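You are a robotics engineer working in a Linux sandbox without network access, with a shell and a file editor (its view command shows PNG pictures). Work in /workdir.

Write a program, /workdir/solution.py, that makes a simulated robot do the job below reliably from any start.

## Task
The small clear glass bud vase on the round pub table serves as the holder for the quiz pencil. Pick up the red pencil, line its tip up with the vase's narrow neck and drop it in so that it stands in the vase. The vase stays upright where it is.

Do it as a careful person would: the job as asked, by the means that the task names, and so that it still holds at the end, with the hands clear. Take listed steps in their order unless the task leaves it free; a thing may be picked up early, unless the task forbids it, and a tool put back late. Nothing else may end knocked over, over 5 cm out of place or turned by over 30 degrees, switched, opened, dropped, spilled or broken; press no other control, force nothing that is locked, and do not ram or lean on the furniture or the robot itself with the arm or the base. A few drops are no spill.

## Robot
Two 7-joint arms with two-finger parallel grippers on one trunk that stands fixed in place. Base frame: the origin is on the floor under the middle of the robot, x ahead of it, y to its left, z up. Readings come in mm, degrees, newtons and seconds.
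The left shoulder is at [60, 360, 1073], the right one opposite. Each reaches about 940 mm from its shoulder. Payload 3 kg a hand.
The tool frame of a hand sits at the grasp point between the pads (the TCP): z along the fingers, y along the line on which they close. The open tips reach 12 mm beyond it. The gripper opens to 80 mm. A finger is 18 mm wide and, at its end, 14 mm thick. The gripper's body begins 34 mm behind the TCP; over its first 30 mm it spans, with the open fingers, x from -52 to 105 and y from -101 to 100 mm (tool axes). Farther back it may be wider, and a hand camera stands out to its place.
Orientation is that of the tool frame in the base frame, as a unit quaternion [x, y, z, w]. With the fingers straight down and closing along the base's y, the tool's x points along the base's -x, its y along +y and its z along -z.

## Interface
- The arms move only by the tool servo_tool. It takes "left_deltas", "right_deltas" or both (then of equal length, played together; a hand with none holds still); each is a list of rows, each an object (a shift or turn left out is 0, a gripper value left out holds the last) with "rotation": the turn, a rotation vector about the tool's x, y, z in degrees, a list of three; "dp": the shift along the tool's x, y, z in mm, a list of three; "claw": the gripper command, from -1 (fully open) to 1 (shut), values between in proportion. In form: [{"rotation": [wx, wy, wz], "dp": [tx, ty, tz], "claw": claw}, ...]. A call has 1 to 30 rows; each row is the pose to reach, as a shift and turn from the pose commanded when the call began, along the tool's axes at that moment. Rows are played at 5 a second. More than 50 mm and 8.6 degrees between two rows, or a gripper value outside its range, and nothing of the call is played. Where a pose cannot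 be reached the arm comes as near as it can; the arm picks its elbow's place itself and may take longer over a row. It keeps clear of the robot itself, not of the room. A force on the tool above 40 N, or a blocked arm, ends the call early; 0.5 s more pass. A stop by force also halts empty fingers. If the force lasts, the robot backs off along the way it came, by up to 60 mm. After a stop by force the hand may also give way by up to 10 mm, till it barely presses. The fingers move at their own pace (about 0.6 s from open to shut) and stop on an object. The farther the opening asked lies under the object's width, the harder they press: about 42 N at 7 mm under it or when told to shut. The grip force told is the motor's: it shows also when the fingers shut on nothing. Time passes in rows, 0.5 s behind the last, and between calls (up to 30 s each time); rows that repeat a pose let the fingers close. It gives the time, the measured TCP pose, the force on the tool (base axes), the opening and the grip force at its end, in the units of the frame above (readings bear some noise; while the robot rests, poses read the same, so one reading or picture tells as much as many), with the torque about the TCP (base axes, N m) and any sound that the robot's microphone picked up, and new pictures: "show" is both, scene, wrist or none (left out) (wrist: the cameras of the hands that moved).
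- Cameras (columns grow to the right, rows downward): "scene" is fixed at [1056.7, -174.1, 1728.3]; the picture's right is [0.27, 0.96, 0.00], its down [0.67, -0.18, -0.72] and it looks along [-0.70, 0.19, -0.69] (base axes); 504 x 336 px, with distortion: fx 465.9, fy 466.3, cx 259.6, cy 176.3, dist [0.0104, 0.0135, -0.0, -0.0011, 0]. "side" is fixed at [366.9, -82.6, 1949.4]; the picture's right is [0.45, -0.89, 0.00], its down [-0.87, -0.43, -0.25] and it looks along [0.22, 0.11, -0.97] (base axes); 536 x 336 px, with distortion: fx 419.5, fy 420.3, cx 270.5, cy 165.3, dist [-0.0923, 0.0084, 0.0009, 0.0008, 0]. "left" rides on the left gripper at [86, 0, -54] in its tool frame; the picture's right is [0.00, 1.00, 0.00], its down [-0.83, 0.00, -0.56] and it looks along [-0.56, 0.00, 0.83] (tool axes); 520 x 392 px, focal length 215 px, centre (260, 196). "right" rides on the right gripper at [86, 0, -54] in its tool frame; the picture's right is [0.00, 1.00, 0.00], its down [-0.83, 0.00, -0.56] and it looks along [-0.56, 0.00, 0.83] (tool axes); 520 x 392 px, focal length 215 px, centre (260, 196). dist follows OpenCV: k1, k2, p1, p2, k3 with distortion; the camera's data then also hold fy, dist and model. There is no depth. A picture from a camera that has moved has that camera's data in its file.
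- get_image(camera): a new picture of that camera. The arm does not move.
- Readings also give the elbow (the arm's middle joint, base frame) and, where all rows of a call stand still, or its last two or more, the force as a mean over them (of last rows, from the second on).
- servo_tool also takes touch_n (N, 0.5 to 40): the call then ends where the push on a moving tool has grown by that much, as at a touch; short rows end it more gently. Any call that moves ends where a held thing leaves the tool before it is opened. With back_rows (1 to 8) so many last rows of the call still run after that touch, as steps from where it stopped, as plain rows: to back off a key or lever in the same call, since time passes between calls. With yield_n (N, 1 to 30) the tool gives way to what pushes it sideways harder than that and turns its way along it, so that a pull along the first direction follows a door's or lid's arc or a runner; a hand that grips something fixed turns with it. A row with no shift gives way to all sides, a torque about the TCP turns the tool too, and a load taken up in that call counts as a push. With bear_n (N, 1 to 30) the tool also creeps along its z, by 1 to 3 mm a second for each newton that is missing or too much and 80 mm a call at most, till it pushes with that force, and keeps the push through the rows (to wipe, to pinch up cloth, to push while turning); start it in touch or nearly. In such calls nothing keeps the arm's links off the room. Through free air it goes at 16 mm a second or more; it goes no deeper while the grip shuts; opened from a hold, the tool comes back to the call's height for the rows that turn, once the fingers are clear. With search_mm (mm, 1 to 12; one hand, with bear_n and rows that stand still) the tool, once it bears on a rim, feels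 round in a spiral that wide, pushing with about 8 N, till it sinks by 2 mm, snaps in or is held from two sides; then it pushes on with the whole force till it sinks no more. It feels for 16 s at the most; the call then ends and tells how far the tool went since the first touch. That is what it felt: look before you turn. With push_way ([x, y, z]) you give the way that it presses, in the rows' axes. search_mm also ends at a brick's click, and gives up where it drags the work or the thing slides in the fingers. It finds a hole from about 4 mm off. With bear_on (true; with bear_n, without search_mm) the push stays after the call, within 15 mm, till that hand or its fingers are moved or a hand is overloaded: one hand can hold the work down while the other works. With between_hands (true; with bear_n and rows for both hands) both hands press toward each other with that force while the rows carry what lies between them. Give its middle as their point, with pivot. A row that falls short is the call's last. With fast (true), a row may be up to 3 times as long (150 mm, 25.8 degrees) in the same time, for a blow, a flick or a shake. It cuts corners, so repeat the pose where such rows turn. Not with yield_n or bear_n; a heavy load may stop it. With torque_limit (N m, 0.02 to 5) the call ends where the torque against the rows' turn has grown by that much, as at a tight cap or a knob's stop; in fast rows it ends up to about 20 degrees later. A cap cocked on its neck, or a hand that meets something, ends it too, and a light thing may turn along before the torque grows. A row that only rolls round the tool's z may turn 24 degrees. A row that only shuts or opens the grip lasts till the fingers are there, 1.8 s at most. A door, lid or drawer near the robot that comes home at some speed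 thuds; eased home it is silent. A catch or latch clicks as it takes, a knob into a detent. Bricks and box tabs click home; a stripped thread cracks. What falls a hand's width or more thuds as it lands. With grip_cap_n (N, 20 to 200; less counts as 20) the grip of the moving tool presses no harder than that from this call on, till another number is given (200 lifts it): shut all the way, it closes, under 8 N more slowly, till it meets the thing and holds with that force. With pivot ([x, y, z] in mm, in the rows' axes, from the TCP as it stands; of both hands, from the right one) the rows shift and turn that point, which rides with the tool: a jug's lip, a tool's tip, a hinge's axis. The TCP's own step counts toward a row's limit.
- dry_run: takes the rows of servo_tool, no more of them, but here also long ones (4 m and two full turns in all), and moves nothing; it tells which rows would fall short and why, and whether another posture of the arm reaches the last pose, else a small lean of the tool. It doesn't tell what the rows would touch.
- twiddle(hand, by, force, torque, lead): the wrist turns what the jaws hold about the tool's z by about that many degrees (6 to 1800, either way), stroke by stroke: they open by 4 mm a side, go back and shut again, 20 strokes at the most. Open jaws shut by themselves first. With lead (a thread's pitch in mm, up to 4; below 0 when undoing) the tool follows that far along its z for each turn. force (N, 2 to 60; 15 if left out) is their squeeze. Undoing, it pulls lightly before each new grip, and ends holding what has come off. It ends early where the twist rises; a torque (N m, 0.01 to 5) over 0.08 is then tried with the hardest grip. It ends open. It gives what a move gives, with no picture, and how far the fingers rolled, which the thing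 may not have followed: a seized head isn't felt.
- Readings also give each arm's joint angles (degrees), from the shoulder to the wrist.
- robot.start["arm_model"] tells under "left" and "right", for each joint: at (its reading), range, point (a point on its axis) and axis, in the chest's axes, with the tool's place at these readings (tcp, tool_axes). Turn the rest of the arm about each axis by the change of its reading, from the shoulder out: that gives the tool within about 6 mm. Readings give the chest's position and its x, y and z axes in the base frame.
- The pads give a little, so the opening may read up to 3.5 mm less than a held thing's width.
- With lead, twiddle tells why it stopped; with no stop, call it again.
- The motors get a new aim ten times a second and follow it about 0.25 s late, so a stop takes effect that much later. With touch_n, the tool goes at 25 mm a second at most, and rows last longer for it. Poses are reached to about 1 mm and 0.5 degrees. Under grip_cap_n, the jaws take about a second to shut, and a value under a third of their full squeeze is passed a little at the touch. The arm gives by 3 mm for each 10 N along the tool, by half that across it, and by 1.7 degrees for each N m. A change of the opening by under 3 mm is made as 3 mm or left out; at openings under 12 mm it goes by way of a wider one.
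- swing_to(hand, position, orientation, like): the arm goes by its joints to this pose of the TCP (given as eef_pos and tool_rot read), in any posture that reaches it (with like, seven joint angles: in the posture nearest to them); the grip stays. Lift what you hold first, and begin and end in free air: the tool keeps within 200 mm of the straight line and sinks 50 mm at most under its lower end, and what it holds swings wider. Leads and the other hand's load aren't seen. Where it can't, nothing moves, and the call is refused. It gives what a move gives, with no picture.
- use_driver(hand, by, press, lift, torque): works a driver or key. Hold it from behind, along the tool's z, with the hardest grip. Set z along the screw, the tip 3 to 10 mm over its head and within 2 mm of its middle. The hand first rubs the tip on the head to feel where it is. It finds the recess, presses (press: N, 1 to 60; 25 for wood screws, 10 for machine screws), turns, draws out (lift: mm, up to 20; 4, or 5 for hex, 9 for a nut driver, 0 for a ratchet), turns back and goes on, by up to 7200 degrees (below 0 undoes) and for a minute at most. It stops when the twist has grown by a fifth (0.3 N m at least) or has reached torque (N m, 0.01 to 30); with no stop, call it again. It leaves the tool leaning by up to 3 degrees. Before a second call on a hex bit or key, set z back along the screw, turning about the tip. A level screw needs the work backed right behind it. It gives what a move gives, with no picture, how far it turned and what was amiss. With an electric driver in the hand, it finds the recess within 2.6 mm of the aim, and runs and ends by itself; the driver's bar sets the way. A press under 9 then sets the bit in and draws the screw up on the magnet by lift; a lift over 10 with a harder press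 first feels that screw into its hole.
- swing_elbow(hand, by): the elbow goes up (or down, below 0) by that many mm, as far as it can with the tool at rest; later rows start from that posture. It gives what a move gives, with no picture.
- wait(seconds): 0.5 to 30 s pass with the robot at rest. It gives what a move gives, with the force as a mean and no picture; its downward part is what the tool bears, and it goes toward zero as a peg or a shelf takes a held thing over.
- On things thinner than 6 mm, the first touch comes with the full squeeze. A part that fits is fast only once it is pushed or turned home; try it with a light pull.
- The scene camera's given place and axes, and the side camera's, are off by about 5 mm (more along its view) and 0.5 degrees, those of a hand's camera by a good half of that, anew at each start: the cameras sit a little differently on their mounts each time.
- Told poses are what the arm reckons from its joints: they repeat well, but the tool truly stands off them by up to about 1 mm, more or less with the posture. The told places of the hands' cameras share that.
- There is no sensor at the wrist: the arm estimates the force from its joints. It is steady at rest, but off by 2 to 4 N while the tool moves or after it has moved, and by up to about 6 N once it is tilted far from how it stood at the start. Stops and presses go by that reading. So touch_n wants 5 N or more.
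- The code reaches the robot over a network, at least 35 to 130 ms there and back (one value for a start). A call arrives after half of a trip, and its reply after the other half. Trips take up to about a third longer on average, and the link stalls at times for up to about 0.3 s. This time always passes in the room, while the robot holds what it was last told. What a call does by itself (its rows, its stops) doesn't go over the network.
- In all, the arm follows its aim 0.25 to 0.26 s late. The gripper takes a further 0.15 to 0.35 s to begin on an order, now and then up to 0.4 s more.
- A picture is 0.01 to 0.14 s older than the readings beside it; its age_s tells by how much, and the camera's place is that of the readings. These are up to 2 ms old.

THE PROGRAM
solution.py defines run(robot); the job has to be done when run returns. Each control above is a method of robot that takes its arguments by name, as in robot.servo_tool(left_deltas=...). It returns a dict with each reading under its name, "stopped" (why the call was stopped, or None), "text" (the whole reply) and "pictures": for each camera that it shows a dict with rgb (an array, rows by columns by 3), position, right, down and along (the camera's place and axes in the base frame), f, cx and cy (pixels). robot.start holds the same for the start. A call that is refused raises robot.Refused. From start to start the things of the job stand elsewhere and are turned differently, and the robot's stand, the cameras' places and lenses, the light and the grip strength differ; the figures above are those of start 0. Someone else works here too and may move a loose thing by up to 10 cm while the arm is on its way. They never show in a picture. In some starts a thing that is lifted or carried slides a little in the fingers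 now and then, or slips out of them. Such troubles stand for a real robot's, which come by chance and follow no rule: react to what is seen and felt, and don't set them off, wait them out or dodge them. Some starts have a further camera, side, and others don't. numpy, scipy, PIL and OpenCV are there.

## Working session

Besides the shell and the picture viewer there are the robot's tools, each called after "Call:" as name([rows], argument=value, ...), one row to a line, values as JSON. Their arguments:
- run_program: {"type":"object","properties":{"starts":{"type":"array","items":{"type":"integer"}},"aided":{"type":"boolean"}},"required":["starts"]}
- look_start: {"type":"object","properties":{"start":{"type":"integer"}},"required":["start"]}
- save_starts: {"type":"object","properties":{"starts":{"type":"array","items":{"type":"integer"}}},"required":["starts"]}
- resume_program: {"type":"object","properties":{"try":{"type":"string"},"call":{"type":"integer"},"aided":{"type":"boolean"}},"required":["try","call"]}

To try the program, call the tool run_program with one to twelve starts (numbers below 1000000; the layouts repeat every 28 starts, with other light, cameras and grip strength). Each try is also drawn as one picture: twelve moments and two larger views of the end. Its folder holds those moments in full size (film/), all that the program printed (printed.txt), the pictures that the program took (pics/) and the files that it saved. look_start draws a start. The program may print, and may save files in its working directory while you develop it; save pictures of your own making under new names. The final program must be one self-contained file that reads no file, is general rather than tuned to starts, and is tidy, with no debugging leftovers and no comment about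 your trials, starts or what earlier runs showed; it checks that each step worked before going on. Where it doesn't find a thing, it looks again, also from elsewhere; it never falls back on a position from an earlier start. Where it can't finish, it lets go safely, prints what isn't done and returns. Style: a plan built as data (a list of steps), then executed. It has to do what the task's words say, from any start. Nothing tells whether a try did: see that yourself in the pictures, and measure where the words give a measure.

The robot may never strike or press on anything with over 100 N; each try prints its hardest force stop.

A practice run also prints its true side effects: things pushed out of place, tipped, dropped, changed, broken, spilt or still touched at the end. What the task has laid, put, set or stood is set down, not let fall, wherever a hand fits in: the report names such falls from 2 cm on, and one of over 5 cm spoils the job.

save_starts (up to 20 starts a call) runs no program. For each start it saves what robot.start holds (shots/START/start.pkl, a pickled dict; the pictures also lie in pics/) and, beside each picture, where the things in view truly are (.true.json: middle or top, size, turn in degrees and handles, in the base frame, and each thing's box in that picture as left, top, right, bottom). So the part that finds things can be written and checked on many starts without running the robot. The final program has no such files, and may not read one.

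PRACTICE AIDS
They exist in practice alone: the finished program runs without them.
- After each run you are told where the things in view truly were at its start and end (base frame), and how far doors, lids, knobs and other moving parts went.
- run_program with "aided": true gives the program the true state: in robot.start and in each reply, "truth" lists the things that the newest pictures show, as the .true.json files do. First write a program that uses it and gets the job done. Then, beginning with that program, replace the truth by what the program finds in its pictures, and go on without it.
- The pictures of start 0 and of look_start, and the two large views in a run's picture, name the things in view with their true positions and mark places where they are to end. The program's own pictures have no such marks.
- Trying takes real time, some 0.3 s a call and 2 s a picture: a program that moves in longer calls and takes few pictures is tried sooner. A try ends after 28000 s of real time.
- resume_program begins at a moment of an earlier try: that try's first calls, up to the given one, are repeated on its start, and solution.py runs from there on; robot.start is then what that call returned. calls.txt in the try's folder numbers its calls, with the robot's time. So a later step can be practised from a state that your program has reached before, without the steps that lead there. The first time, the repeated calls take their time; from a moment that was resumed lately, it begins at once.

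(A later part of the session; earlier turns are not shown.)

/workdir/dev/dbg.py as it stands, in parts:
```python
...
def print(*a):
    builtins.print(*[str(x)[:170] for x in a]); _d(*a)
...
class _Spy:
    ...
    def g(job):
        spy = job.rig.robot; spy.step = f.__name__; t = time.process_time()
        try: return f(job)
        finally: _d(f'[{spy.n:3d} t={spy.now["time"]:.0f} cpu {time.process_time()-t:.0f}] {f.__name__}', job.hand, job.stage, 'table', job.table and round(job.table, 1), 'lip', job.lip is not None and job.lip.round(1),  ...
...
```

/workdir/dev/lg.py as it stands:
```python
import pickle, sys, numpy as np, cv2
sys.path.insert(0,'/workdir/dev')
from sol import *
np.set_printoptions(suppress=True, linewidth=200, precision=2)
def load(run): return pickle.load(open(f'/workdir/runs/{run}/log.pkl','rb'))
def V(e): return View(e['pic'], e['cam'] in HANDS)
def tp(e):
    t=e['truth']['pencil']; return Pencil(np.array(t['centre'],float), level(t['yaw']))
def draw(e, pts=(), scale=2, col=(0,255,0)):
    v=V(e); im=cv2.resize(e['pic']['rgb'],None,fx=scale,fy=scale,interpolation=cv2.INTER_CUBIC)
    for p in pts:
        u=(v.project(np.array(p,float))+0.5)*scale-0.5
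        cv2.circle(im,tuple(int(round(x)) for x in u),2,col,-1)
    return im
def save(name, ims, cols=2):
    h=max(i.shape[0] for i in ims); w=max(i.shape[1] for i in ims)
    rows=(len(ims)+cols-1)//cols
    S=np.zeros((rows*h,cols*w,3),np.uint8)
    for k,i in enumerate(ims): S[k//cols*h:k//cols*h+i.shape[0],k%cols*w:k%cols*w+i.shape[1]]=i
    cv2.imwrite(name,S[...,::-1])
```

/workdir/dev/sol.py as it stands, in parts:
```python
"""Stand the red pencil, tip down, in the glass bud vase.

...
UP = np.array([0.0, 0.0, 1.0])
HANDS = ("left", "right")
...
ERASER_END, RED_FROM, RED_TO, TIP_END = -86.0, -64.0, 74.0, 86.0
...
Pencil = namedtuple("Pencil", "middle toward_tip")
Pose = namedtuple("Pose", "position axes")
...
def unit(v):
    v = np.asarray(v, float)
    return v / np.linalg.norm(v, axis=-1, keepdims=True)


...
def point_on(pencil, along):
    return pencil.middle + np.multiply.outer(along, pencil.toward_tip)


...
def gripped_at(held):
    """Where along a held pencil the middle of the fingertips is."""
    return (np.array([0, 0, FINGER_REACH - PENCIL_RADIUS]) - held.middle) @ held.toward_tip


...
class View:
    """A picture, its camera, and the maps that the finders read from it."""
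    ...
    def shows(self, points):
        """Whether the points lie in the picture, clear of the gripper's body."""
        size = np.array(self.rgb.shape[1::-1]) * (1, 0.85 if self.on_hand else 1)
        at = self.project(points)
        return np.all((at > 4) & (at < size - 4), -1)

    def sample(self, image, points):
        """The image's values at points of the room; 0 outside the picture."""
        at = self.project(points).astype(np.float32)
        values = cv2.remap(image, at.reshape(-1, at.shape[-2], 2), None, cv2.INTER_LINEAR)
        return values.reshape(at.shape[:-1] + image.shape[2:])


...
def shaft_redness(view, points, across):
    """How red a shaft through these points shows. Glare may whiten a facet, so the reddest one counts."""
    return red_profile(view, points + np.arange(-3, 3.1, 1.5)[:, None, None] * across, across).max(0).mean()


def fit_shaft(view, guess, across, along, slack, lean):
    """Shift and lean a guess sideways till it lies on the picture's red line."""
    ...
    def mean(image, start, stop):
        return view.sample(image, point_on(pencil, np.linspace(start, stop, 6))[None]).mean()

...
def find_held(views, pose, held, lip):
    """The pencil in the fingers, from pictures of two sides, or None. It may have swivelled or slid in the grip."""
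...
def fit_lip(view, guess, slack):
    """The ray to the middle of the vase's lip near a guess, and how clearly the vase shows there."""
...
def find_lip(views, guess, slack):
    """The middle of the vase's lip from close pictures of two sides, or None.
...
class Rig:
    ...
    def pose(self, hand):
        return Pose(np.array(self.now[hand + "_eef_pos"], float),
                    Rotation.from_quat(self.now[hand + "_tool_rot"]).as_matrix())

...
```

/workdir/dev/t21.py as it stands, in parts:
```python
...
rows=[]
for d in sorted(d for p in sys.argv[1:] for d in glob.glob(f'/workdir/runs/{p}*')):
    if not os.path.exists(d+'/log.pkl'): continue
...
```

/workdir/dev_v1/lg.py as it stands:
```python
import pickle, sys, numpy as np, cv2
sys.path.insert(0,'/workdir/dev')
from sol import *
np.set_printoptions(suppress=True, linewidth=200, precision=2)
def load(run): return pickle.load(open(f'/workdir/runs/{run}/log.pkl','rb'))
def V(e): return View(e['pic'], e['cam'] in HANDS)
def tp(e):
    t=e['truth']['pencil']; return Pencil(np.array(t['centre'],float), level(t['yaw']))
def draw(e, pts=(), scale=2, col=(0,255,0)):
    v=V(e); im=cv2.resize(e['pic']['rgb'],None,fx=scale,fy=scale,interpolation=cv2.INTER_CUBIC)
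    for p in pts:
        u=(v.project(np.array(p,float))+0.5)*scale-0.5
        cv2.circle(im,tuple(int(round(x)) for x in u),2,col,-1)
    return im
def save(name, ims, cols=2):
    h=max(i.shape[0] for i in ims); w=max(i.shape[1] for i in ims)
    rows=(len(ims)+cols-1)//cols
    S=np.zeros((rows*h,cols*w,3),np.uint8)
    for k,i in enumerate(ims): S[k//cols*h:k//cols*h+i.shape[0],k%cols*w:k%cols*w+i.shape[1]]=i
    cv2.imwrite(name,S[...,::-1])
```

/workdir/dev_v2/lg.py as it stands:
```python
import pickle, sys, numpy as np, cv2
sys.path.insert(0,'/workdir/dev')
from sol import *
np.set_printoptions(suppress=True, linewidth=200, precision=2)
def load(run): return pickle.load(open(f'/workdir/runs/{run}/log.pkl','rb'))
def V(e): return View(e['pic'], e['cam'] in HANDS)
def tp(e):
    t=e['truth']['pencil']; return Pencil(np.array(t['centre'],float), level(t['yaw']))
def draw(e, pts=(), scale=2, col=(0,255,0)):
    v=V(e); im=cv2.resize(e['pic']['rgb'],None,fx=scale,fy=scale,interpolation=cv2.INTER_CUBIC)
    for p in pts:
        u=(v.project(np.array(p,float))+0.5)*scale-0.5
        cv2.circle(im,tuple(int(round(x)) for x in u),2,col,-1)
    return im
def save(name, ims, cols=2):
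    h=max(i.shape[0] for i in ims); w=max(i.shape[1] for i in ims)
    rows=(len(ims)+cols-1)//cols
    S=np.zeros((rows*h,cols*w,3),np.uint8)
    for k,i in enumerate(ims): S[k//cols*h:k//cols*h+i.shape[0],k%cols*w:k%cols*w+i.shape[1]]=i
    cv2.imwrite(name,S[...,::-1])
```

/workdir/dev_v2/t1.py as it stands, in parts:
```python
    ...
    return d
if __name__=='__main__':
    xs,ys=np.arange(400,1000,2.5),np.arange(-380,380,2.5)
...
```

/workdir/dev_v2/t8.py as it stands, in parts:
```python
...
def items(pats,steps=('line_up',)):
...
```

```bash
cd /workdir && python dev/t13.py 018; for s in 234 239 225; do echo == $s; grep -n -B7 -A3 "held thing left" runs/018_start$s/detail.txt | grep -v "lip match" | cut -c1-260 | head -40; done
```

```text
018_start225 n 9 lip 0.15 |the pencil is not seen where MOVED57 STOP:the held thing left the [1300.1, 1192.7] |the right hand did not reach STOP:the held thing left the [1295.3, 1169.1] |the right hand did not reach true[2. 0.] err[-2.2 0.7 1.4] held[-61. 3.4 -4.6] [ 0. -11.8]
018_start228 n 3 lip 0.16 |the pencil is not seen where MOVED75 true[-1. 0.] err[ 0.7 -0.4 -0.6] held[-67.6 0.3 7.8] [-0.1 -0.4]
018_start230 n 3 lip 0.14 true[-1. -1.] err[0.8 1.1 1. ] held[-64.1 1.1 6.5] [ 0. -0.2]
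018_start231 n 3 lip 0.14 |the pencil is not seen where MOVED93 true[-1. 1.] err[ 0.3 -0.6 -0.1] held[-60.7 3.2 10.6] [0.1 1.3]
018_start233 n 4 lip 0.18 |the pencil is not seen where MOVED57 true[0. 2.] err[-0.3 -1. 0. ] held[62.5 -1.3 8.4] [ 0. -0.7]
018_start234 n 10 lip 0.13 |the pencil is not seen where MOVED99 STOP:the held thing left the [1335.7, 1156.7] |the right hand did not reach STOP:the held thing left the [1335.6, 1116.3] |the right hand did not reach true[-1. -4.] err[0.3 4.3 2. ] held[-69.5 1.5 19.4] [-0. 7.] catch[1353.1, 1346.2]
018_start239 n 7 lip 0.14 STOP:the held thing left the [1300.2, 1140.8] |the right hand did not reach true[1. 0.] err[-0.2 -0.4 0.1] held[-62.4 -1.9 10.4] [0. 1.3]
018_start240 n 3 lip 0.13 |the pencil is not seen where MOVED77 true[1. 0.] err[-0.7 -0.2 -0.2] held[57.3 -1.7 10.8] [-0. 0.1]
018_start243 n 3 lip 0.13 |the pencil is not seen where MOVED58 true[ 1. -2.] err[-1.2 2.9 -0.4] held[-64.9 -4.3 10.6] [-0. 0.]
018_start245 n 3 lip 0.20 true[ 1. -1.] err[-0.5 1. 2.7] held[-58. 1.2 11.2] [0.1 0.3]
018_start246 n 3 lip 0.16 true[-2. 1.] err[ 2. -0.9 -1.5] held[58.6 -0.9 11.3] [-0.1 1.8] catch[1351.0, 1332.7]
018_start249 n 3 lip 0.10 |the pencil is not seen where MOVED13 true[0. 0.] err[ 0.3 -0.2 -1. ] held[58.6 -6.1 10.8] [-0. 0.8] |the pencil is not seen stand
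== 234
18-   stop 49 stopped in row 7 (left hand): the force on the tool changed by as much as was asked; the commanded pose now lies on the row's line [666.4, 46.0, 1078.6] [803.0, -138.0, 1300.9] [-0.2, 0.6, 0.9] [0.1, -4.7, -0.3]
20-   stop 65 stopped in row 13 (left hand): the force on the tool changed by as much as was asked; the commanded pose now lies on the row's lin [620.9, 200.2, 1079.3] [788.3, -59.0, 1290.4] [-1.0, 0.2, 1.8] [-1.2, -4.2, 0.3]
21-[ 69 t=116 cpu 7] bring_into_reach left loose table 1066.1 lip [ 860.   -37.4 1216.2] pencil [ 620.  200. 1071.] Grip(at=-62, camera_side=-1, lean=12, skew=0)
23-   stop 82 stopped in row 7 (right hand): the force on the tool changed by as much as was asked; the commanded pose now lies on the row's lin [784.6, 169.3, 1335.7] [573.5, 149.7, 1081.0] [-0.3, 0.2, -1.5] [0.5, -0.8, 0.3]
24-   stop 85 stopped in row 7 (right hand): the force on the tool changed by as much as was asked; the commanded pose now lies on the row's lin [784.6, 169.3, 1335.7] [570.1, 145.9, 1081.1] [-0.9, 0.1, -1.4] [0.4, -3.2, 0.9]
25:   stop 90 stopped in row 4 (right hand): the held thing left the tool; the commanded pose is now the measured one [784.7, 169.3, 1335.7] [579.2, 150.7, 1156.7] [-0.8, 0.1, -1.5] [0.6, -1.0, -1.7]
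26-[ 90 t=143 cpu 1] pick_up right held table 1066.1 lip [ 860.   -37.4 1216.2] pencil [ 610.6  194.2 1069.9] Grip(at=-62, camera_side=-1, lean=12, skew=0)
27:Could not pick up the pencil: the right hand did not reach its goal (stopped in row 4 (right hand): the held thing left the tool; the commanded pose is now the measured one)
28-[ 93 t=148 cpu 0] get_clear right loose table 1066.1 lip [ 860.   -37.4 1216.2] pencil [ 610.6  194.2 1069.9] Grip(at=-62, camera_side=-1, lean=12, skew=0)
29-[100 t=156 cpu 0] look_afresh right loose table 1066.1 lip [ 860.   -37.4 1216.2] pencil [ 610.6  194.2 1069.9] Grip(at=-62, camera_side=-1, lean=12, skew=0)
30-[100 t=156 cpu 0] gauge_table right loose table 1066.1 lip [ 860.   -37.4 1216.2] pencil [ 610.6  194.2 1069.9] Grip(at=-62, camera_side=-1, lean=12, skew=0)
--
33-[108 t=166 cpu 1] find_vase right loose table 1066.1 lip [ 861.5  -36.3 1215.6] pencil [ 610.6  194.2 1069.9] Grip(at=-62, camera_side=-1, lean=12, skew=0)
34-[108 t=166 cpu 0] find_lying_pencil right loose table 1066.1 lip [ 861.5  -36.3 1215.6] pencil [ 621.6  198.3 1069.9] Grip(at=-62, camera_side=-1, lean=12, skew=0)
35-[108 t=166 cpu 2] bring_into_reach right loose table 1066.1 lip [ 861.5  -36.3 1215.6] pencil [ 621.6  198.3 1069.9] Grip(at=-62, camera_side=-1, lean=12, skew=0)
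37-   stop 120 stopped in row 7 (right hand): the force on the tool changed by as much as was asked; the commanded pose now lies on the row's lin [786.9, 170.4, 1335.5] [577.2, 150.4, 1081.0] [-2.0, -1.9, -0.4] [0.6, -1.9, 1.1]
38-   stop 123 stopped in row 7 (right hand): the force on the tool changed by as much as was asked; the commanded pose now lies on the row's lin [786.8, 170.4, 1335.5] [573.3, 145.8, 1081.1] [-2.3, -1.7, -0.2] [0.5, -2.2, 1.1]
39:   stop 128 stopped in row 1 (right hand): the held thing left the tool; the commanded pose is now the measured one [786.7, 170.3, 1335.6] [578.7, 149.4, 1116.3] [-2.3, -1.6, -0.1] [0.3, -0.2, -1.3]
40-[128 t=193 cpu 1] pick_up right held table 1066.1 lip [ 861.5  -36.3 1215.6] pencil [ 613.6  194.1 1069.9] Grip(at=-62, camera_side=-1, lean=12, skew=0)
41:Could not pick up the pencil: the right hand did not reach its goal (stopped in row 1 (right hand): the held thing left the tool; the commanded pose is now the measured one)
42-[131 t=198 cpu 0] get_clear right loose table 1066.1 lip [ 861.5  -36.3 1215.6] pencil [ 613.6  194.1 1069.9] Grip(at=-62, camera_side=-1, lean=12, skew=0)
43-[139 t=207 cpu 0] look_afresh right loose table 1066.1 lip [ 861.5  -36.3 1215.6] pencil [ 613.6  194.1 1069.9] Grip(at=-62, camera_side=-1, lean=12, skew=0)
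44-[139 t=207 cpu 0] gauge_table right loose table 1066.1 lip [ 861.5  -36.3 1215.6] pencil [ 613.6  194.1 1069.9] Grip(at=-62, camera_side=-1, lean=12, skew=0)
== 239
4-[  8 t=13 cpu 3] find_vase None loose table 1066.7 lip [ 827.1  -87.5 1215.7] pencil False None
5-[  8 t=13 cpu 0] find_lying_pencil None loose table 1066.7 lip [ 827.1  -87.5 1215.7] pencil [ 640.4  -45.1 1070.5] None
6-[  8 t=13 cpu 1] bring_into_reach None loose table 1066.7 lip [ 827.1  -87.5 1215.7] pencil [ 640.4  -45.1 1070.5] Grip(at=-62, camera_side=-1, lean=0, skew=0)
8-   stop 19 stopped in row 7 (right hand): the force on the tool changed by as much as was asked; the commanded pose now lies on the row's lin [770.7, 13.2, 1300.1] [587.7, -75.1, 1078.6] [0.2, 3.3, 1.4] [0.1, 0.1, 0.7]
9:   stop 24 stopped in row 3 (right hand): the held thing left the tool; the commanded pose is now the measured one [770.6, 13.1, 1300.2] [586.2, -74.3, 1140.8] [0.2, 3.4, 1.5] [0.0, -1.2, -0.3]
10-[ 24 t=35 cpu 1] pick_up right held table 1066.1 lip [ 827.1  -87.5 1215.7] pencil [ 641.8  -45.5 1069.9] Grip(at=-62, camera_side=-1, lean=0, skew=0)
11:Could not pick up the pencil: the right hand did not reach its goal (stopped in row 3 (right hand): the held thing left the tool; the commanded pose is now the measured one)
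12-[ 27 t=40 cpu 0] get_clear right loose table 1066.1 lip [ 827.1  -87.5 1215.7] pencil [ 641.8  -45.5 1069.9] Grip(at=-62, camera_side=-1, lean=0, skew=0)
13-[ 33 t=46 cpu 0] look_afresh right loose table 1066.1 lip [ 827.1  -87.5 1215.7] pencil [ 641.8  -45.5 1069.9] Grip(at=-62, camera_side=-1, lean=0, skew=0)
14-[ 33 t=46 cpu 0] gauge_table right loose table 1066.1 lip [ 827.1  -87.5 1215.7] pencil [ 641.8  -45.5 1069.9] Grip(at=-62, camera_side=-1, lean=0, skew=0)
== 225
16-[ 36 t=52 cpu 1] find_vase right loose table 1066.5 lip [ 784.    75.4 1215.5] pencil [ 583.9  -50.4 1069.6] Grip(at=-62, camera_side=-1, lean=0, skew=0)
17-[ 36 t=52 cpu 0] find_lying_pencil right loose table 1066.5 lip [ 784.    75.4 1215.5] pencil [ 599.8    4.9 1070.3] Grip(at=-62, camera_side=-1, lean=0, skew=0)
18-[ 36 t=52 cpu 1] bring_into_reach right loose table 1066.5 lip [ 784.    75.4 1215.5] pencil [ 599.8    4.9 1070.3] Grip(at=-62, camera_side=-1, lean=-12, skew=0)
20-   stop 49 stopped in row 7 (right hand): the force on the tool changed by as much as was asked; the commanded pose now lies on the row's lin [745.8, 184.7, 1299.9] [656.5, -10.7, 1080.5] [-0.7, -1.0, -0.3] [0.6, -1.7, 0.5]
21:   stop 54 stopped in row 6 (right hand): the held thing left the tool; the commanded pose is now the measured one [745.6, 184.7, 1300.1] [656.2, -14.0, 1192.7] [-0.8, -1.3, 0.0] [0.0, -0.1, 0.3]
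22-[ 54 t=78 cpu 1] pick_up right held table 1066.4 lip [ 784.    75.4 1215.5] pencil [ 599.8    6.8 1070.2] Grip(at=-62, camera_side=-1, lean=-12, skew=0)
23:Could not pick up the pencil: the right hand did not reach its goal (stopped in row 6 (right hand): the held thing left the tool; the commanded pose is now the measured one)
24-[ 57 t=84 cpu 0] get_clear right loose table 1066.4 lip [ 784.    75.4 1215.5] pencil [ 599.8    6.8 1070.2] Grip(at=-62, camera_side=-1, lean=-12, skew=0)
25-[ 65 t=92 cpu 0] look_afresh right loose table 1066.4 lip [ 784.    75.4 1215.5] pencil [ 599.8    6.8 1070.2] Grip(at=-62, camera_side=-1, lean=-12, skew=0)
26-[ 65 t=92 cpu 0] gauge_table right loose table 1066.4 lip [ 784.    75.4 1215.5] pencil [ 599.8    6.8 1070.2] Grip(at=-62, camera_side=-1, lean=-12, skew=0)
29-[ 73 t=101 cpu 1] find_vase right loose table 1066.4 lip [ 784.5   75.4 1216.7] pencil [ 599.8    6.8 1070.2] Grip(at=-62, camera_side=-1, lean=-12, skew=0)
30-[ 73 t=101 cpu 0] find_lying_pencil right loose table 1066.4 lip [ 784.5   75.4 1216.7] pencil [ 600.1    3.3 1070.2] Grip(at=-62, camera_side=-1, lean=-12, skew=0)
31-[ 73 t=101 cpu 1] bring_into_reach right loose table 1066.4 lip [ 784.5   75.4 1216.7] pencil [ 600.1    3.3 1070.2] Grip(at=-62, camera_side=-1, lean=-12, skew=0)
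33-   stop 87 stopped in row 6 (right hand): the force on the tool changed by as much as was asked; the commanded pose now lies on the row's lin [763.4, 193.3, 1295.5] [656.6, -12.9, 1080.6] [0.2, -1.3, -2.2] [-1.2, -2.4, 2.2]
34:   stop 92 stopped in row 5 (right hand): the held thing left the tool; the commanded pose is now the measured one [763.6, 193.3, 1295.3] [656.3, -14.4, 1169.1] [0.4, -1.3, -2.6] [0.1, -2.1, 0.2]
35-[ 92 t=129 cpu 1] pick_up right held table 1066.4 lip [ 784.5   75.4 1216.7] pencil [ 600.6    4.7 1070.2] Grip(at=-62, camera_side=-1, lean=-12, skew=0)
36:Could not pick up the pencil: the right hand did not reach its goal (stopped in row 5 (right hand): the held thing left the tool; the commanded pose is now the measured one)
37-[ 95 t=135 cpu 0] get_clear right loose table 1066.4 lip [ 784.5   75.4 1216.7] pencil [ 600.6    4.7 1070.2] Grip(at=-62, camera_side=-1, lean=-12, skew=0)
38-[104 t=144 cpu 0] look_afresh right loose table 1066.4 lip [ 784.5   75.4 1216.7] pencil [ 600.6    4.7 1070.2] Grip(at=-62, camera_side=-1, lean=-12, skew=0)
39-[104 t=144 cpu 0] gauge_table right loose table 1066.4 lip [ 784.5   75.4 1216.7] pencil [ 600.6    4.7 1070.2] Grip(at=-62, camera_side=-1, lean=-12, skew=0)
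```

```bash
cd /workdir && grep -l "held thing left" runs/*/printed.txt runs/*/detail.txt 2>/dev/null | cut -d/ -f2 | sort -u | tr '\n' ' '; ls runs | wc -l; echo; for a in "234 86 91" "234 124 129" "239 20 25" "225 50 55" "225 88 93"; do set -- $a; echo == $a; awk -v a=$2 -v b=$3 '$1>=a && $1<=b' runs/018_start$1/moves.txt | sed 's/.*t=\([0-9.]*\) .* | /t=\1 /' | cut -c1-75; done; grep -h "measure\|Could" runs/018_start234/detail.txt runs/018_start225/detail.txt runs/018_start239/detail.txt | cut -c1-200
```

```text
005_start0 008_start1 008_start6 010_start20 011_start21 011_start25 013_start46 013_start6 014_start1 014_start19 014_start20 015_start100 018_start225 018_start234 018_start239 85

== 234 86 91
t=139.8 [570.1, 145.9, 1081.1] w=6.8 F=[0.3, -3.0, 0.6] {'right_deltas': [{
t=140.8 [570.2, 145.8, 1091.4] w=6.8 F=[0.4, -1.5, -0.8] 979633202477412], 
t=141.7 [577.9, 150.7, 1111.1] w=6.8 F=[-0.8, -1.2, -0.8] dp': [-12.8782925
t=142.9 [579.2, 150.7, 1156.7] w=0.0 F=[0.6, -1.0, -1.7] dp': [-30.86489673
t=144.7 [579.2, 150.7, 1156.7] w=34.1 F=[0.5, -1.1, -1.7] {'right_deltas': 
== 234 124 129
t=190.3 [573.3, 145.8, 1081.2] w=6.5 F=[1.2, -2.8, 0.8] {'right_deltas': [{
t=191.2 [573.3, 145.7, 1090.1] w=6.5 F=[0.1, -1.6, -0.2] 04808531770605], '
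t=192.2 [578.8, 149.5, 1110.3] w=7.8 F=[-0.2, -1.3, -1.2]  {'dp': [-10.8238
t=192.8 [578.7, 149.4, 1116.3] w=0.0 F=[0.3, -0.2, -1.3] dp': [-30.54256038
t=194.5 [579.0, 149.5, 1116.6] w=34.1 F=[0.5, -0.6, -0.8] {'right_deltas': 
== 239 20 25
t=32.5 [587.7, -75.1, 1078.6] w=6.5 F=[-0.1, 0.3, 0.5] {'right_deltas': [{'
t=33.4 [587.0, -75.8, 1089.3] w=6.5 F=[-0.8, 0.3, 1.7] t_deltas': [{'dp': [
t=34.4 [585.9, -74.9, 1109.0] w=6.5 F=[-0.6, -1.0, 1.0] }, {'dp': [0.343808
t=35.3 [586.2, -74.3, 1140.8] w=0.0 F=[0.0, -1.2, -0.3]  0.0, 0.00414348207
t=36.8 [586.3, -74.4, 1140.7] w=34.0 F=[0.0, -0.7, -0.1] {'right_deltas': [
== 225 50 55
t=74.3 [656.5, -10.7, 1080.5] w=6.7 F=[0.5, -1.6, 0.1] {'right_deltas': [{'
t=75.3 [656.4, -10.6, 1091.0] w=6.7 F=[0.8, -0.8, -0.8] 9442368507850185], 
t=76.3 [656.6, -13.4, 1110.7] w=6.7 F=[-1.0, -1.1, 0.4] , {'dp': [4.7631141
t=77.9 [656.2, -14.0, 1192.7] w=0.0 F=[0.0, -0.1, 0.3] 'dp': [30.1457930126
t=79.7 [656.3, -13.9, 1192.5] w=34.0 F=[0.7, -1.0, 0.8] {'right_deltas': [{
== 225 88 93
t=125.7 [656.6, -13.0, 1080.5] w=6.7 F=[-1.8, -2.1, 1.4] {'right_deltas': [
t=126.7 [656.0, -13.5, 1091.1] w=6.7 F=[-0.8, -1.4, -0.2] 4.895055923487864
t=127.7 [657.3, -14.8, 1110.2] w=6.7 F=[0.8, -0.5, -1.5] ]}, {'dp': [5.0392
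t=129.2 [656.3, -14.4, 1169.1] w=0.0 F=[0.1, -2.1, 0.2] {'dp': [30.85382317
t=130.8 [656.1, -14.4, 1169.4] w=34.0 F=[0.4, -1.9, 0.6] {'right_deltas': [
Could not lay the pencil where its eraser end can be taken: the pencil is not seen where it lay
   stop 90 stopped in row 4 (right hand): the held thing left the tool; the commanded pose is now the measured one [784.7, 169.3, 1335.7] [579.2, 150.7, 1156.7] [-0.8, 0.1, -1.5] [0.6, -1.0, -1.7]
Could not pick up the pencil: the right hand did not reach its goal (stopped in row 4 (right hand): the held thing left the tool; the commanded pose is now the measured one)
   stop 128 stopped in row 1 (right hand): the held thing left the tool; the commanded pose is now the measured one [786.7, 170.3, 1335.6] [578.7, 149.4, 1116.3] [-2.3, -1.6, -0.1] [0.3, -0.2, -1.3]
Could not pick up the pencil: the right hand did not reach its goal (stopped in row 1 (right hand): the held thing left the tool; the commanded pose is now the measured one)
   measure 179 [23.4  6. ] held [-69.3   2.9  15. ] [0.  5.9]  true p-v [  9.   4. 133.] tilt 96 est [ 10.    3.2 131.9]
   measure 200 [8.8 1.4] held [-70.5   3.3  19.7] [-0.   7.3]  true p-v [  3.   2. 142.] tilt 92 est [  4.9   2.  140.9]
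   measure 212 [3.4 0.2] held [-69.8   2.3  19.6] [-0.1  7.2]  true p-v [ -2.   0. 113.] tilt 90 est [ -0.4   3.1 115. ]
   measure 225 [2.1 0.6] held [-71.    3.9  19.5] [-0.1  6.8]  true p-v [ -2.  -4. 110.] tilt 90 est [ -0.6  -0.7 110.9]
   measure 238 [1.  0.5] held [-69.4   1.9  20.1] [-0.1  7.3]  true p-v [ -1.  -4. 111.] tilt 91 est [ -0.3   0.8 112.9]
   measure 252 [0.8 0.2] held [-69.5   1.5  19.4] [-0.  7.]  true p-v [-1. -4. 72.] tilt 90 est [-0.7  0.3 74. ]
Could not pick up the pencil: the pencil is not seen where it lay
   stop 54 stopped in row 6 (right hand): the held thing left the tool; the commanded pose is now the measured one [745.6, 184.7, 1300.1] [656.2, -14.0, 1192.7] [-0.8, -1.3, 0.0] [0.0, -0.1, 0.3]
Could not pick up the pencil: the right hand did not reach its goal (stopped in row 6 (right hand): the held thing left the tool; the commanded pose is now the measured one)
   stop 92 stopped in row 5 (right hand): the held thing left the tool; the commanded pose is now the measured one [763.6, 193.3, 1295.3] [656.3, -14.4, 1169.1] [0.4, -1.3, -2.6] [0.1, -2.1, 0.2]
Could not pick up the pencil: the right hand did not reach its goal (stopped in row 5 (right hand): the held thing left the tool; the commanded pose is now the measured one)
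   measure 155 [2.  0.4] held [-60.9   2.4  -4.2] [  0.  -11.7]  true p-v [  1.   2. 140.] tilt 90 est [ -0.3   1.6 139.6]
   measure 163 [2.2 0.4] held [-61.5   2.7  -5.1] [  0. -12.]  true p-v [  1.  -1. 111.] tilt 89 est [ -1.3  -0.2 112.2]
   measure 171 [1.6 0.3] held [-61.7   3.6  -5. ] [  0.  -11.9]  true p-v [  3.   0. 111.] tilt 90 est [  1.1   0.5 111.8]
   measure 179 [1.  0.3] held [-60.9   3.3  -4.7] [  0.  -11.9]  true p-v [  2.   0. 111.] tilt 90 est [ -0.2   0.5 112.6]
   measure 188 [1.2 0.4] held [-61.    3.4  -4.6] [  0.  -11.8]  true p-v [ 2.  0. 73.] tilt 90 est [-0.2  0.7 74.4]
   stop 24 stopped in row 3 (right hand): the held thing left the tool; the commanded pose is now the measured one [770.6, 13.1, 1300.2] [586.2, -74.3, 1140.8] [0.2, 3.4, 1.5] [0.0, -1.2, -0.3]
Could not pick up the pencil: the right hand did not reach its goal (stopped in row 3 (right hand): the held thing left the tool; the commanded pose is now the measured one)
   measure 74 [5.4 1. ] held [-62.7  -2.4  10.7] [-0.   1.1]  true p-v [  4.   1. 138.] tilt 91 est [  3.5   0.5 137.2]
   measure 83 [1.9 0.4] held [-61.9  -2.7  10.1] [-0.   1.3]  true p-v [  0.   1. 112.] tilt 90 est [ -0.7   1.  113.5]
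   measure 93 [2.  0.2] held [-62.7  -2.2  10.4] [0.  1.1]  true p-v [  1.   0. 111.] tilt 90 est [  1.   -1.3 110.7]
   measure 102 [0.9 0.3] held [-62.4  -2.2  10.4] [0.  1.2]  true p-v [  0.   1. 112.] tilt 90 est [ -0.2   0.6 112.1]
   measure 113 [1.5 0.5] held [-62.4  -1.9  10.4] [0.  1.3]  true p-v [ 1.  0. 74.] tilt 90 est [ 0.8 -0.4 74.1]
```

View /workdir/runs/018_start234/film.png

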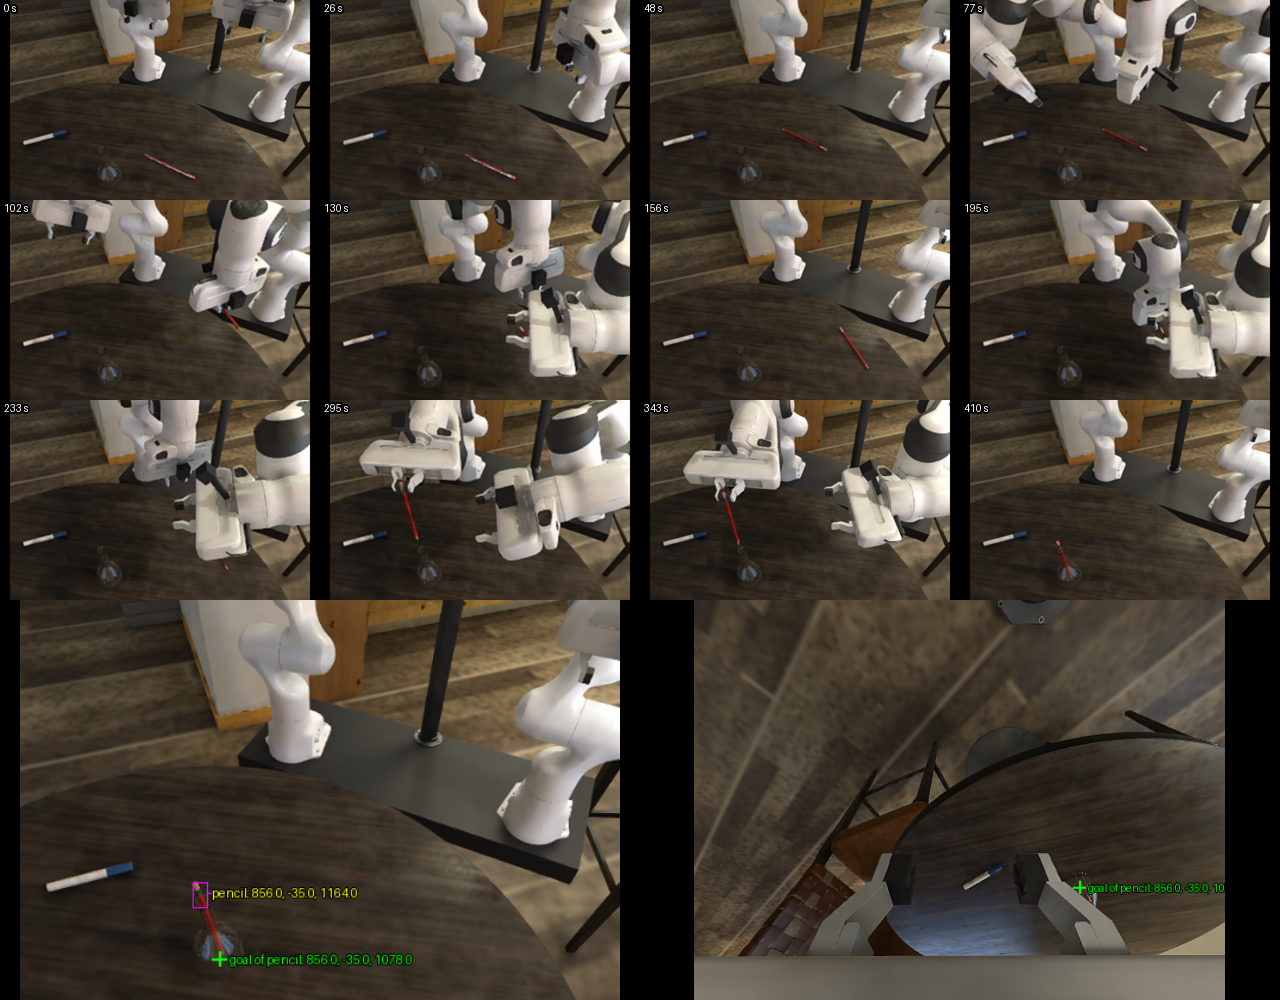

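```bash
cd /workdir/dev && cat > t22.py <<'EOF'
from lg import *
import glob,os
from scipy.spatial.transform import Rotation
def sets(pats):
  for d in sorted(d for p in pats for d in glob.glob(f'/workdir/runs/{p}*')):
    L=load(os.path.basename(d))
    for k,e in enumerate(L):
        if e['step'].endswith('_fixed') and not L[k-1]['step'].endswith('_fixed'):
            fx=[x for x in L[k:k+2] if x['step'].endswith('_fixed')]
            a,b=L[k-2],L[k-1]; T=fx[-1]['truth']
            if 'bud vase' not in T or T['pencil']['tilt']<80: continue
            yield os.path.basename(d),a,b,fx,T
def pose_of(b):
    h=b['hand']; return Pose(np.array(b['now'][h+'_eef_pos']),Rotation.from_quat(b['now'][h+'_tool_rot']).as_matrix())
if __name__=='__main__':
  rows={'hand':[],'scene':[],'side':[]}; ims=[]; seen=set()
  for name,a,b,fx,T in sets(sys.argv[1:]):
    vs=[V(a),V(b)]; pose=pose_of(b)
    lip=find_lip(vs,b['lip'],14)
    if lip is None: continue
    p=find_held(vs,pose,Pencil(*b['held']),lip)
    if p is None: continue
    true=np.subtract(T['pencil']['centre'],T['bud vase']['centre'])*(1,1,0)
    out=[]
    for e in [a,b]+fx:
        v=V(e); ray,m=fit_lip(v,lip,14)
        l=v.eye+ray*np.linalg.norm(lip-v.eye)
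        across=unit(np.cross(p.toward_tip,p.middle-v.eye))
        along=np.arange(gripped_at(Pencil(*b['held']))+20,RED_TO-2,2.0); along=along[(point_on(p,along)[:,2]>lip[2]+4)&v.shows(point_on(p,along))]
        if len(along)<12 or not v.shows(lip): out.append(e['cam']+' none'); continue
        f=fit_shaft(v,p,across,along,12,2); f=fit_shaft(v,f,across,along,3,1.5)
        red=shaft_redness(v,point_on(f,along),across)
        err=(f.middle-l)@across-true@across
        out.append('%s az%4.0f d%3.0f m%.2f r%.2f e%5.1f'%(e['cam'][:5],np.degrees(np.arctan2(*(lip-v.eye)[1::-1])),np.linalg.norm(lip-v.eye),m,red,err))
        rows[e['cam'] if e['cam'] in rows else 'hand'].append((err,m,red))
    print(name[9:],a['step'][:4],' | '.join(out))
  for k,r in rows.items():
    r=np.array(r).reshape(-1,3); g=(r[:,1]>0.085)&(r[:,2]>0.1); print(k,len(r),g.sum(),np.sqrt(np.mean(r[g,0]**2)))
EOF
python t22.py 018 | cut -c1-190
```

```text
225 line left az -11 d294 m0.24 r0.40 e  0.1 | left az -50 d247 m0.19 r0.40 e  0.4 | scene az-119 d647 m0.25 r0.40 e  0.4 | side az  -9 d829 m0.21 r0.33 e -0.9
225 line left az -50 d248 m0.19 r0.40 e  2.1 | left az -11 d296 m0.22 r0.40 e  0.1 | scene az-119 d649 m0.26 r0.40 e  2.3 | side az  -9 d831 m0.16 r0.33 e -0.9
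225 line left az -11 d295 m0.23 r0.40 e -0.1 | left az -50 d248 m0.18 r0.40 e  0.8 | scene az-119 d648 m0.21 r0.40 e  0.7 | side az  -9 d830 m0.19 r0.32 e -1.6
225 line left az -50 d248 m0.18 r0.40 e  1.3 | left az -11 d295 m0.23 r0.40 e -0.5 | scene az-119 d648 m0.25 r0.40 e  1.5 | side az  -9 d831 m0.19 r0.32 e -1.9
225 ente left az -11 d296 m0.20 r0.40 e -1.0 | left az -50 d249 m0.16 r0.40 e  1.0 | scene az-119 d649 m0.19 r0.40 e  1.4 | side az  -9 d831 m0.15 r0.31 e -1.4
228 line right az  19 d288 m0.19 r0.40 e -0.1 | right az  81 d242 m0.22 r0.40 e -0.5 | scene az-143 d635 m0.25 r0.35 e  0.5 | side az  29 d828 m0.26 r0.37 e -1.0
228 line right az  81 d243 m0.24 r0.40 e -0.1 | right az  20 d288 m0.17 r0.40 e  0.8 | scene az-143 d634 m0.24 r0.34 e -0.6 | side az  29 d829 m0.20 r0.35 e  0.3
228 ente right az  20 d288 m0.14 r0.40 e  1.0 | right az  81 d243 m0.18 r0.40 e  0.2 | scene az-143 d634 m0.19 r0.32 e -0.9 | side az  29 d829 m0.19 r0.34 e  0.9
230 line left az -31 d290 m0.23 r0.39 e -1.6 | left az -81 d353 m0.16 r0.40 e -2.3 | scene az 178 d610 m0.12 r0.40 e  1.3 | side az   3 d815 m0.10 r0.20 e-18.1
230 line left az -81 d354 m0.14 r0.40 e -0.6 | left az -31 d291 m0.18 r0.40 e -0.5 | scene az 178 d610 m0.15 r0.40 e  0.9 | side az   3 d816 m0.05 r0.19 e  5.4
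230 ente left az -31 d292 m0.17 r0.40 e -1.1 | left az -81 d355 m0.09 r0.40 e -0.2 | scene az 178 d611 m0.10 r0.40 e  0.6 | side az   3 d817 m0.12 r0.17 e-18.7
231 line right az  20 d289 m0.16 r0.40 e  4.5 | right az  82 d243 m0.20 r0.40 e  3.0 | scene az-143 d652 m0.15 r0.32 e -4.5 | side az  28 d831 m0.28 r0.33 e  5.0
231 line right az  82 d243 m0.21 r0.40 e  0.3 | right az  20 d289 m0.19 r0.40 e  0.1 | scene az-143 d652 m0.14 r0.32 e -0.2 | side az  28 d832 m0.23 r0.31 e  0.9
231 ente right az  20 d289 m0.14 r0.40 e  1.0 | right az  82 d245 m0.17 r0.40 e  1.1 | scene az-143 d653 m0.12 r0.30 e -1.2 | side az  28 d832 m0.15 r0.30 e  2.1
233 line right az  40 d291 m0.25 r0.40 e  0.3 | right az  80 d245 m0.25 r0.40 e -1.0 | scene az 141 d654 m0.29 r0.40 e  1.6 | side az -33 d870 m0.06 r0.05 e  7.0
233 line right az  80 d244 m0.26 r0.40 e -1.8 | right az  40 d290 m0.21 r0.40 e -0.4 | scene az 141 d653 m0.25 r0.40 e  0.4 | side az -34 d869 m0.08 r0.06 e  3.9
233 line right az  40 d291 m0.21 r0.40 e  1.6 | right az  81 d245 m0.26 r0.40 e -0.3 | scene az 141 d654 m0.25 r0.40 e  1.2 | side az -33 d870 m0.10 r0.05 e  4.6
233 ente right az  81 d243 m0.23 r0.40 e -0.3 | right az  40 d290 m0.16 r0.40 e -0.3 | scene az 142 d653 m0.25 r0.40 e  0.5 | side az -34 d868 m0.09 r0.06 e  7.2
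234 line left az -31 d290 m0.17 r0.39 e-13.4 | left az -71 d245 m0.16 r0.40 e-12.7 | scene az-130 d666 m0.14 r0.40 e -0.2 | side az -31 d843 m0.15 r0.35 e-12.9
234 line left az -60 d352 m0.16 r0.40 e -4.9 | left az-100 d293 m0.17 r0.39 e -4.9 | scene az-130 d666 m0.17 r0.39 e -2.4 | side az -32 d843 m0.01 r0.21 e -9.0
234 line left az-100 d296 m0.19 r0.39 e -1.1 | left az -60 d355 m0.15 r0.40 e -2.5 | scene az-130 d669 m0.14 r0.40 e  0.5 | side az -32 d845 m0.05 r0.21 e  0.6
234 line left az -60 d356 m0.16 r0.40 e -1.7 | left az-100 d297 m0.18 r0.38 e -0.6 | scene az-130 d670 m0.14 r0.39 e -0.6 | side az -32 d847 m0.05 r0.20 e -0.1
234 line left az-100 d297 m0.18 r0.39 e -1.4 | left az -60 d356 m0.18 r0.40 e -3.3 | scene az-130 d669 m0.14 r0.39 e -1.0 | side az -32 d846 m0.05 r0.22 e -0.8
234 ente left az -60 d357 m0.13 r0.40 e -2.0 | left az-100 d296 m0.15 r0.40 e  0.3 | scene az-130 d670 m0.13 r0.40 e  0.0 | side az -32 d847 m0.08 r0.23 e  9.5
239 line left az -20 d288 m0.18 r0.40 e -1.6 | left az -82 d242 m0.21 r0.40 e -1.3 | scene az-110 d688 m0.19 r0.40 e -0.9 | side az-172 d1088 m0.14 r0.15 e-15.5
239 line left az -82 d243 m0.21 r0.40 e  0.6 | left az -20 d289 m0.20 r0.40 e -0.5 | scene az-110 d689 m0.21 r0.40 e -0.7 | side az-171 d1089 m0.13 r0.20 e-16.9
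239 line left az -20 d287 m0.16 r0.40 e  1.3 | left az -81 d241 m0.17 r0.40 e  0.0 | scene az-110 d687 m0.17 r0.40 e -1.2 | side az-172 d1088 m0.14 r0.18 e-19.0
239 line left az -82 d242 m0.19 r0.40 e  0.8 | left az -20 d288 m0.22 r0.40 e  0.6 | scene az-110 d688 m0.21 r0.40 e  0.0 | side az-171 d1088 m0.13 r0.20 e-18.7
239 ente left az -20 d289 m0.15 r0.40 e  0.8 | left az -82 d242 m0.14 r0.40 e  0.3 | scene az-110 d688 m0.15 r0.40 e -0.1 | side az-172 d1089 m0.13 r0.21 e-18.4
240 line right az  29 d291 m0.15 r0.40 e -0.5 | right az  80 d349 m0.19 r0.39 e  0.4 | scene az-122 d681 m0.09 r0.31 e -1.8 | side az  17 d896 m0.19 r0.31 e  2.0
240 line right az  80 d349 m0.20 r0.40 e -0.5 | right az  29 d291 m0.17 r0.40 e -0.3 | scene az-122 d681 m0.11 r0.31 e -8.5 | side az  17 d896 m0.10 r0.32 e -3.5
240 ente right az  29 d291 m0.14 r0.40 e -1.5 | right az  79 d348 m0.11 r0.40 e -2.1 | scene az-122 d680 m0.07 r0.30 e 19.0 | side az  17 d895 m0.16 r0.31 e -2.2
243 line right az  70 d354 m0.19 r0.40 e -1.3 | right az 110 d295 m0.20 r0.39 e  0.7 | scene az 150 d607 m0.18 r0.40 e  1.4 | side az -34 d812 m0.07 r0.08 e -7.7
243 line right az 110 d295 m0.20 r0.40 e -1.1 | right az  70 d354 m0.21 r0.40 e -2.2 | scene az 150 d608 m0.18 r0.40 e  0.4 | side az -34 d812 m0.07 r0.08 e 14.6
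243 ente right az  70 d355 m0.13 r0.40 e -1.5 | right az 110 d295 m0.14 r0.40 e  0.2 | scene az 150 d608 m0.18 r0.40 e  0.1 | side az -34 d813 m0.07 r0.11 e 18.4
245 line left az -10 d295 m0.22 r0.40 e -2.4 | left az -79 d246 m0.21 r0.40 e -0.4 | scene az -99 d697 m0.06 r0.40 e-14.7 | side az  10 d814 m0.09 r0.24 e  2.9
245 line left az -79 d248 m0.21 r0.40 e  1.1 | left az -10 d296 m0.20 r0.40 e -1.1 | scene az -99 d698 m0.19 r0.40 e -0.5 | side az  10 d815 m0.16 r0.24 e -2.4
245 ente left az -10 d296 m0.17 r0.40 e -0.3 | left az -79 d248 m0.19 r0.40 e  0.4 | scene az -99 d698 m0.09 r0.40 e 14.4 | side az  10 d815 m0.11 r0.21 e -8.9
246 line left az -21 d285 m0.23 r0.40 e -4.5 | left az -72 d290 m0.18 r0.40 e -5.4 | scene az-157 d625 m0.16 r0.40 e  2.2 | side az -15 d876 m0.13 r0.32 e -5.9
246 line left az -72 d291 m0.16 r0.40 e -1.5 | left az -21 d285 m0.24 r0.40 e -0.1 | scene az-157 d626 m0.16 r0.40 e  0.8 | side az -15 d877 m0.11 r0.31 e-10.8
246 ente left az -21 d284 m0.20 r0.40 e  0.5 | left az -72 d291 m0.13 r0.40 e -1.4 | scene az-157 d625 m0.15 r0.40 e  1.1 | side az -15 d877 m0.11 r0.28 e-15.0
249 line right az  40 d282 m0.18 r0.40 e  1.7 | right az  82 d238 m0.28 r0.40 e  0.7 | scene az 146 d634 m0.22 r0.40 e -0.4 | side az -46 d1109 m0.16 r0.21 e  9.7
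249 line right az  82 d238 m0.27 r0.40 e  0.1 | right az  40 d282 m0.19 r0.40 e  0.4 | scene az 146 d633 m0.19 r0.40 e  0.2 | side az -46 d1108 m0.16 r0.20 e  0.8
249 ente right az  40 d283 m0.14 r0.40 e -0.7 | right az  82 d238 m0.22 r0.40 e -0.5 | scene az 146 d634 m0.15 r0.39 e  1.0 | side az -44 d1110 m0.16 r0.21 e  1.0
hand 88 88 2.5453126777944566
scene 44 42 2.8555753761728466
side 44 31 9.921790088426029
```

```bash
cd /workdir/dev && cat > t23.py <<'EOF'
# dataset of line-up views
from lg import *
import glob,os
from t22 import pose_of
D=[]
for d in sorted(d for p in sys.argv[1:] for d in glob.glob(f'/workdir/runs/{p}*')):
    if not os.path.exists(d+'/log.pkl'): continue
    L=load(os.path.basename(d)); k=0
    while k<len(L)-1:
        a,b=L[k],L[k+1]
        if a['step']==b['step']=='line_up' and a['cam'] in HANDS:
            k+=2
            fx=[x for x in L[k:k+2] if x['step']=='line_up_fixed' and x['cam']=='scene']; T=b['truth']
            if 'bud vase' not in T or abs(T['pencil']['tilt']-90)>2 or 'pencil' not in b['fresh'] or b['held'] is None: continue
            vs=[V(a),V(b)]; lip=find_lip(vs,b['lip'],14)
            if lip is None: continue
            p=find_held(vs,pose_of(b),Pencil(*b['held']),lip)
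            if p is None: continue
            true=np.subtract(T['pencil']['centre'],T['bud vase']['centre'])*(1,1,0)
            D.append(dict(name=os.path.basename(d),n=b['n'],pics=[(e['pic'],e['cam']) for e in [a,b]+fx],lip=lip,p=tuple(p),true=true,top=gripped_at(Pencil(*b['held']))))
        else: k+=1
pickle.dump(D,open('lineup.pkl','wb')); print(len(D),len({x['name'] for x in D}))
EOF
python t23.py 009 010 011 012 013 014 016 017 018
cat > t24.py <<'EOF'
from lg import *
D=pickle.load(open('lineup.pkl','rb'))
def rect(v,lip,us,hs,img=None):
    across=unit(np.cross(lip-v.eye,UP))
    return v.sample(v.rgb if img is None else img,lip+us[None,:,None]*across+hs[:,None,None]*UP)
if __name__=='__main__':
    ims=[]; seen=set()
    for x in D[::-1]:
        if x['name'] in seen: continue
        seen.add(x['name'])
        for pic,cam in x['pics'][:3]:
            v=View(pic,cam in HANDS); im=rect(v,x['lip'],np.arange(-22,22,0.4),np.arange(70,-85,-0.4))
            lo,hi=np.percentile(im,[0.5,98]); ims.append(np.clip((im-lo)/(hi-lo)*255,0,255).astype(np.uint8))
        if len(ims)>=36: break
    save('a.png',ims[:36],12)
EOF
python t24.py
```

```text
141 57
```

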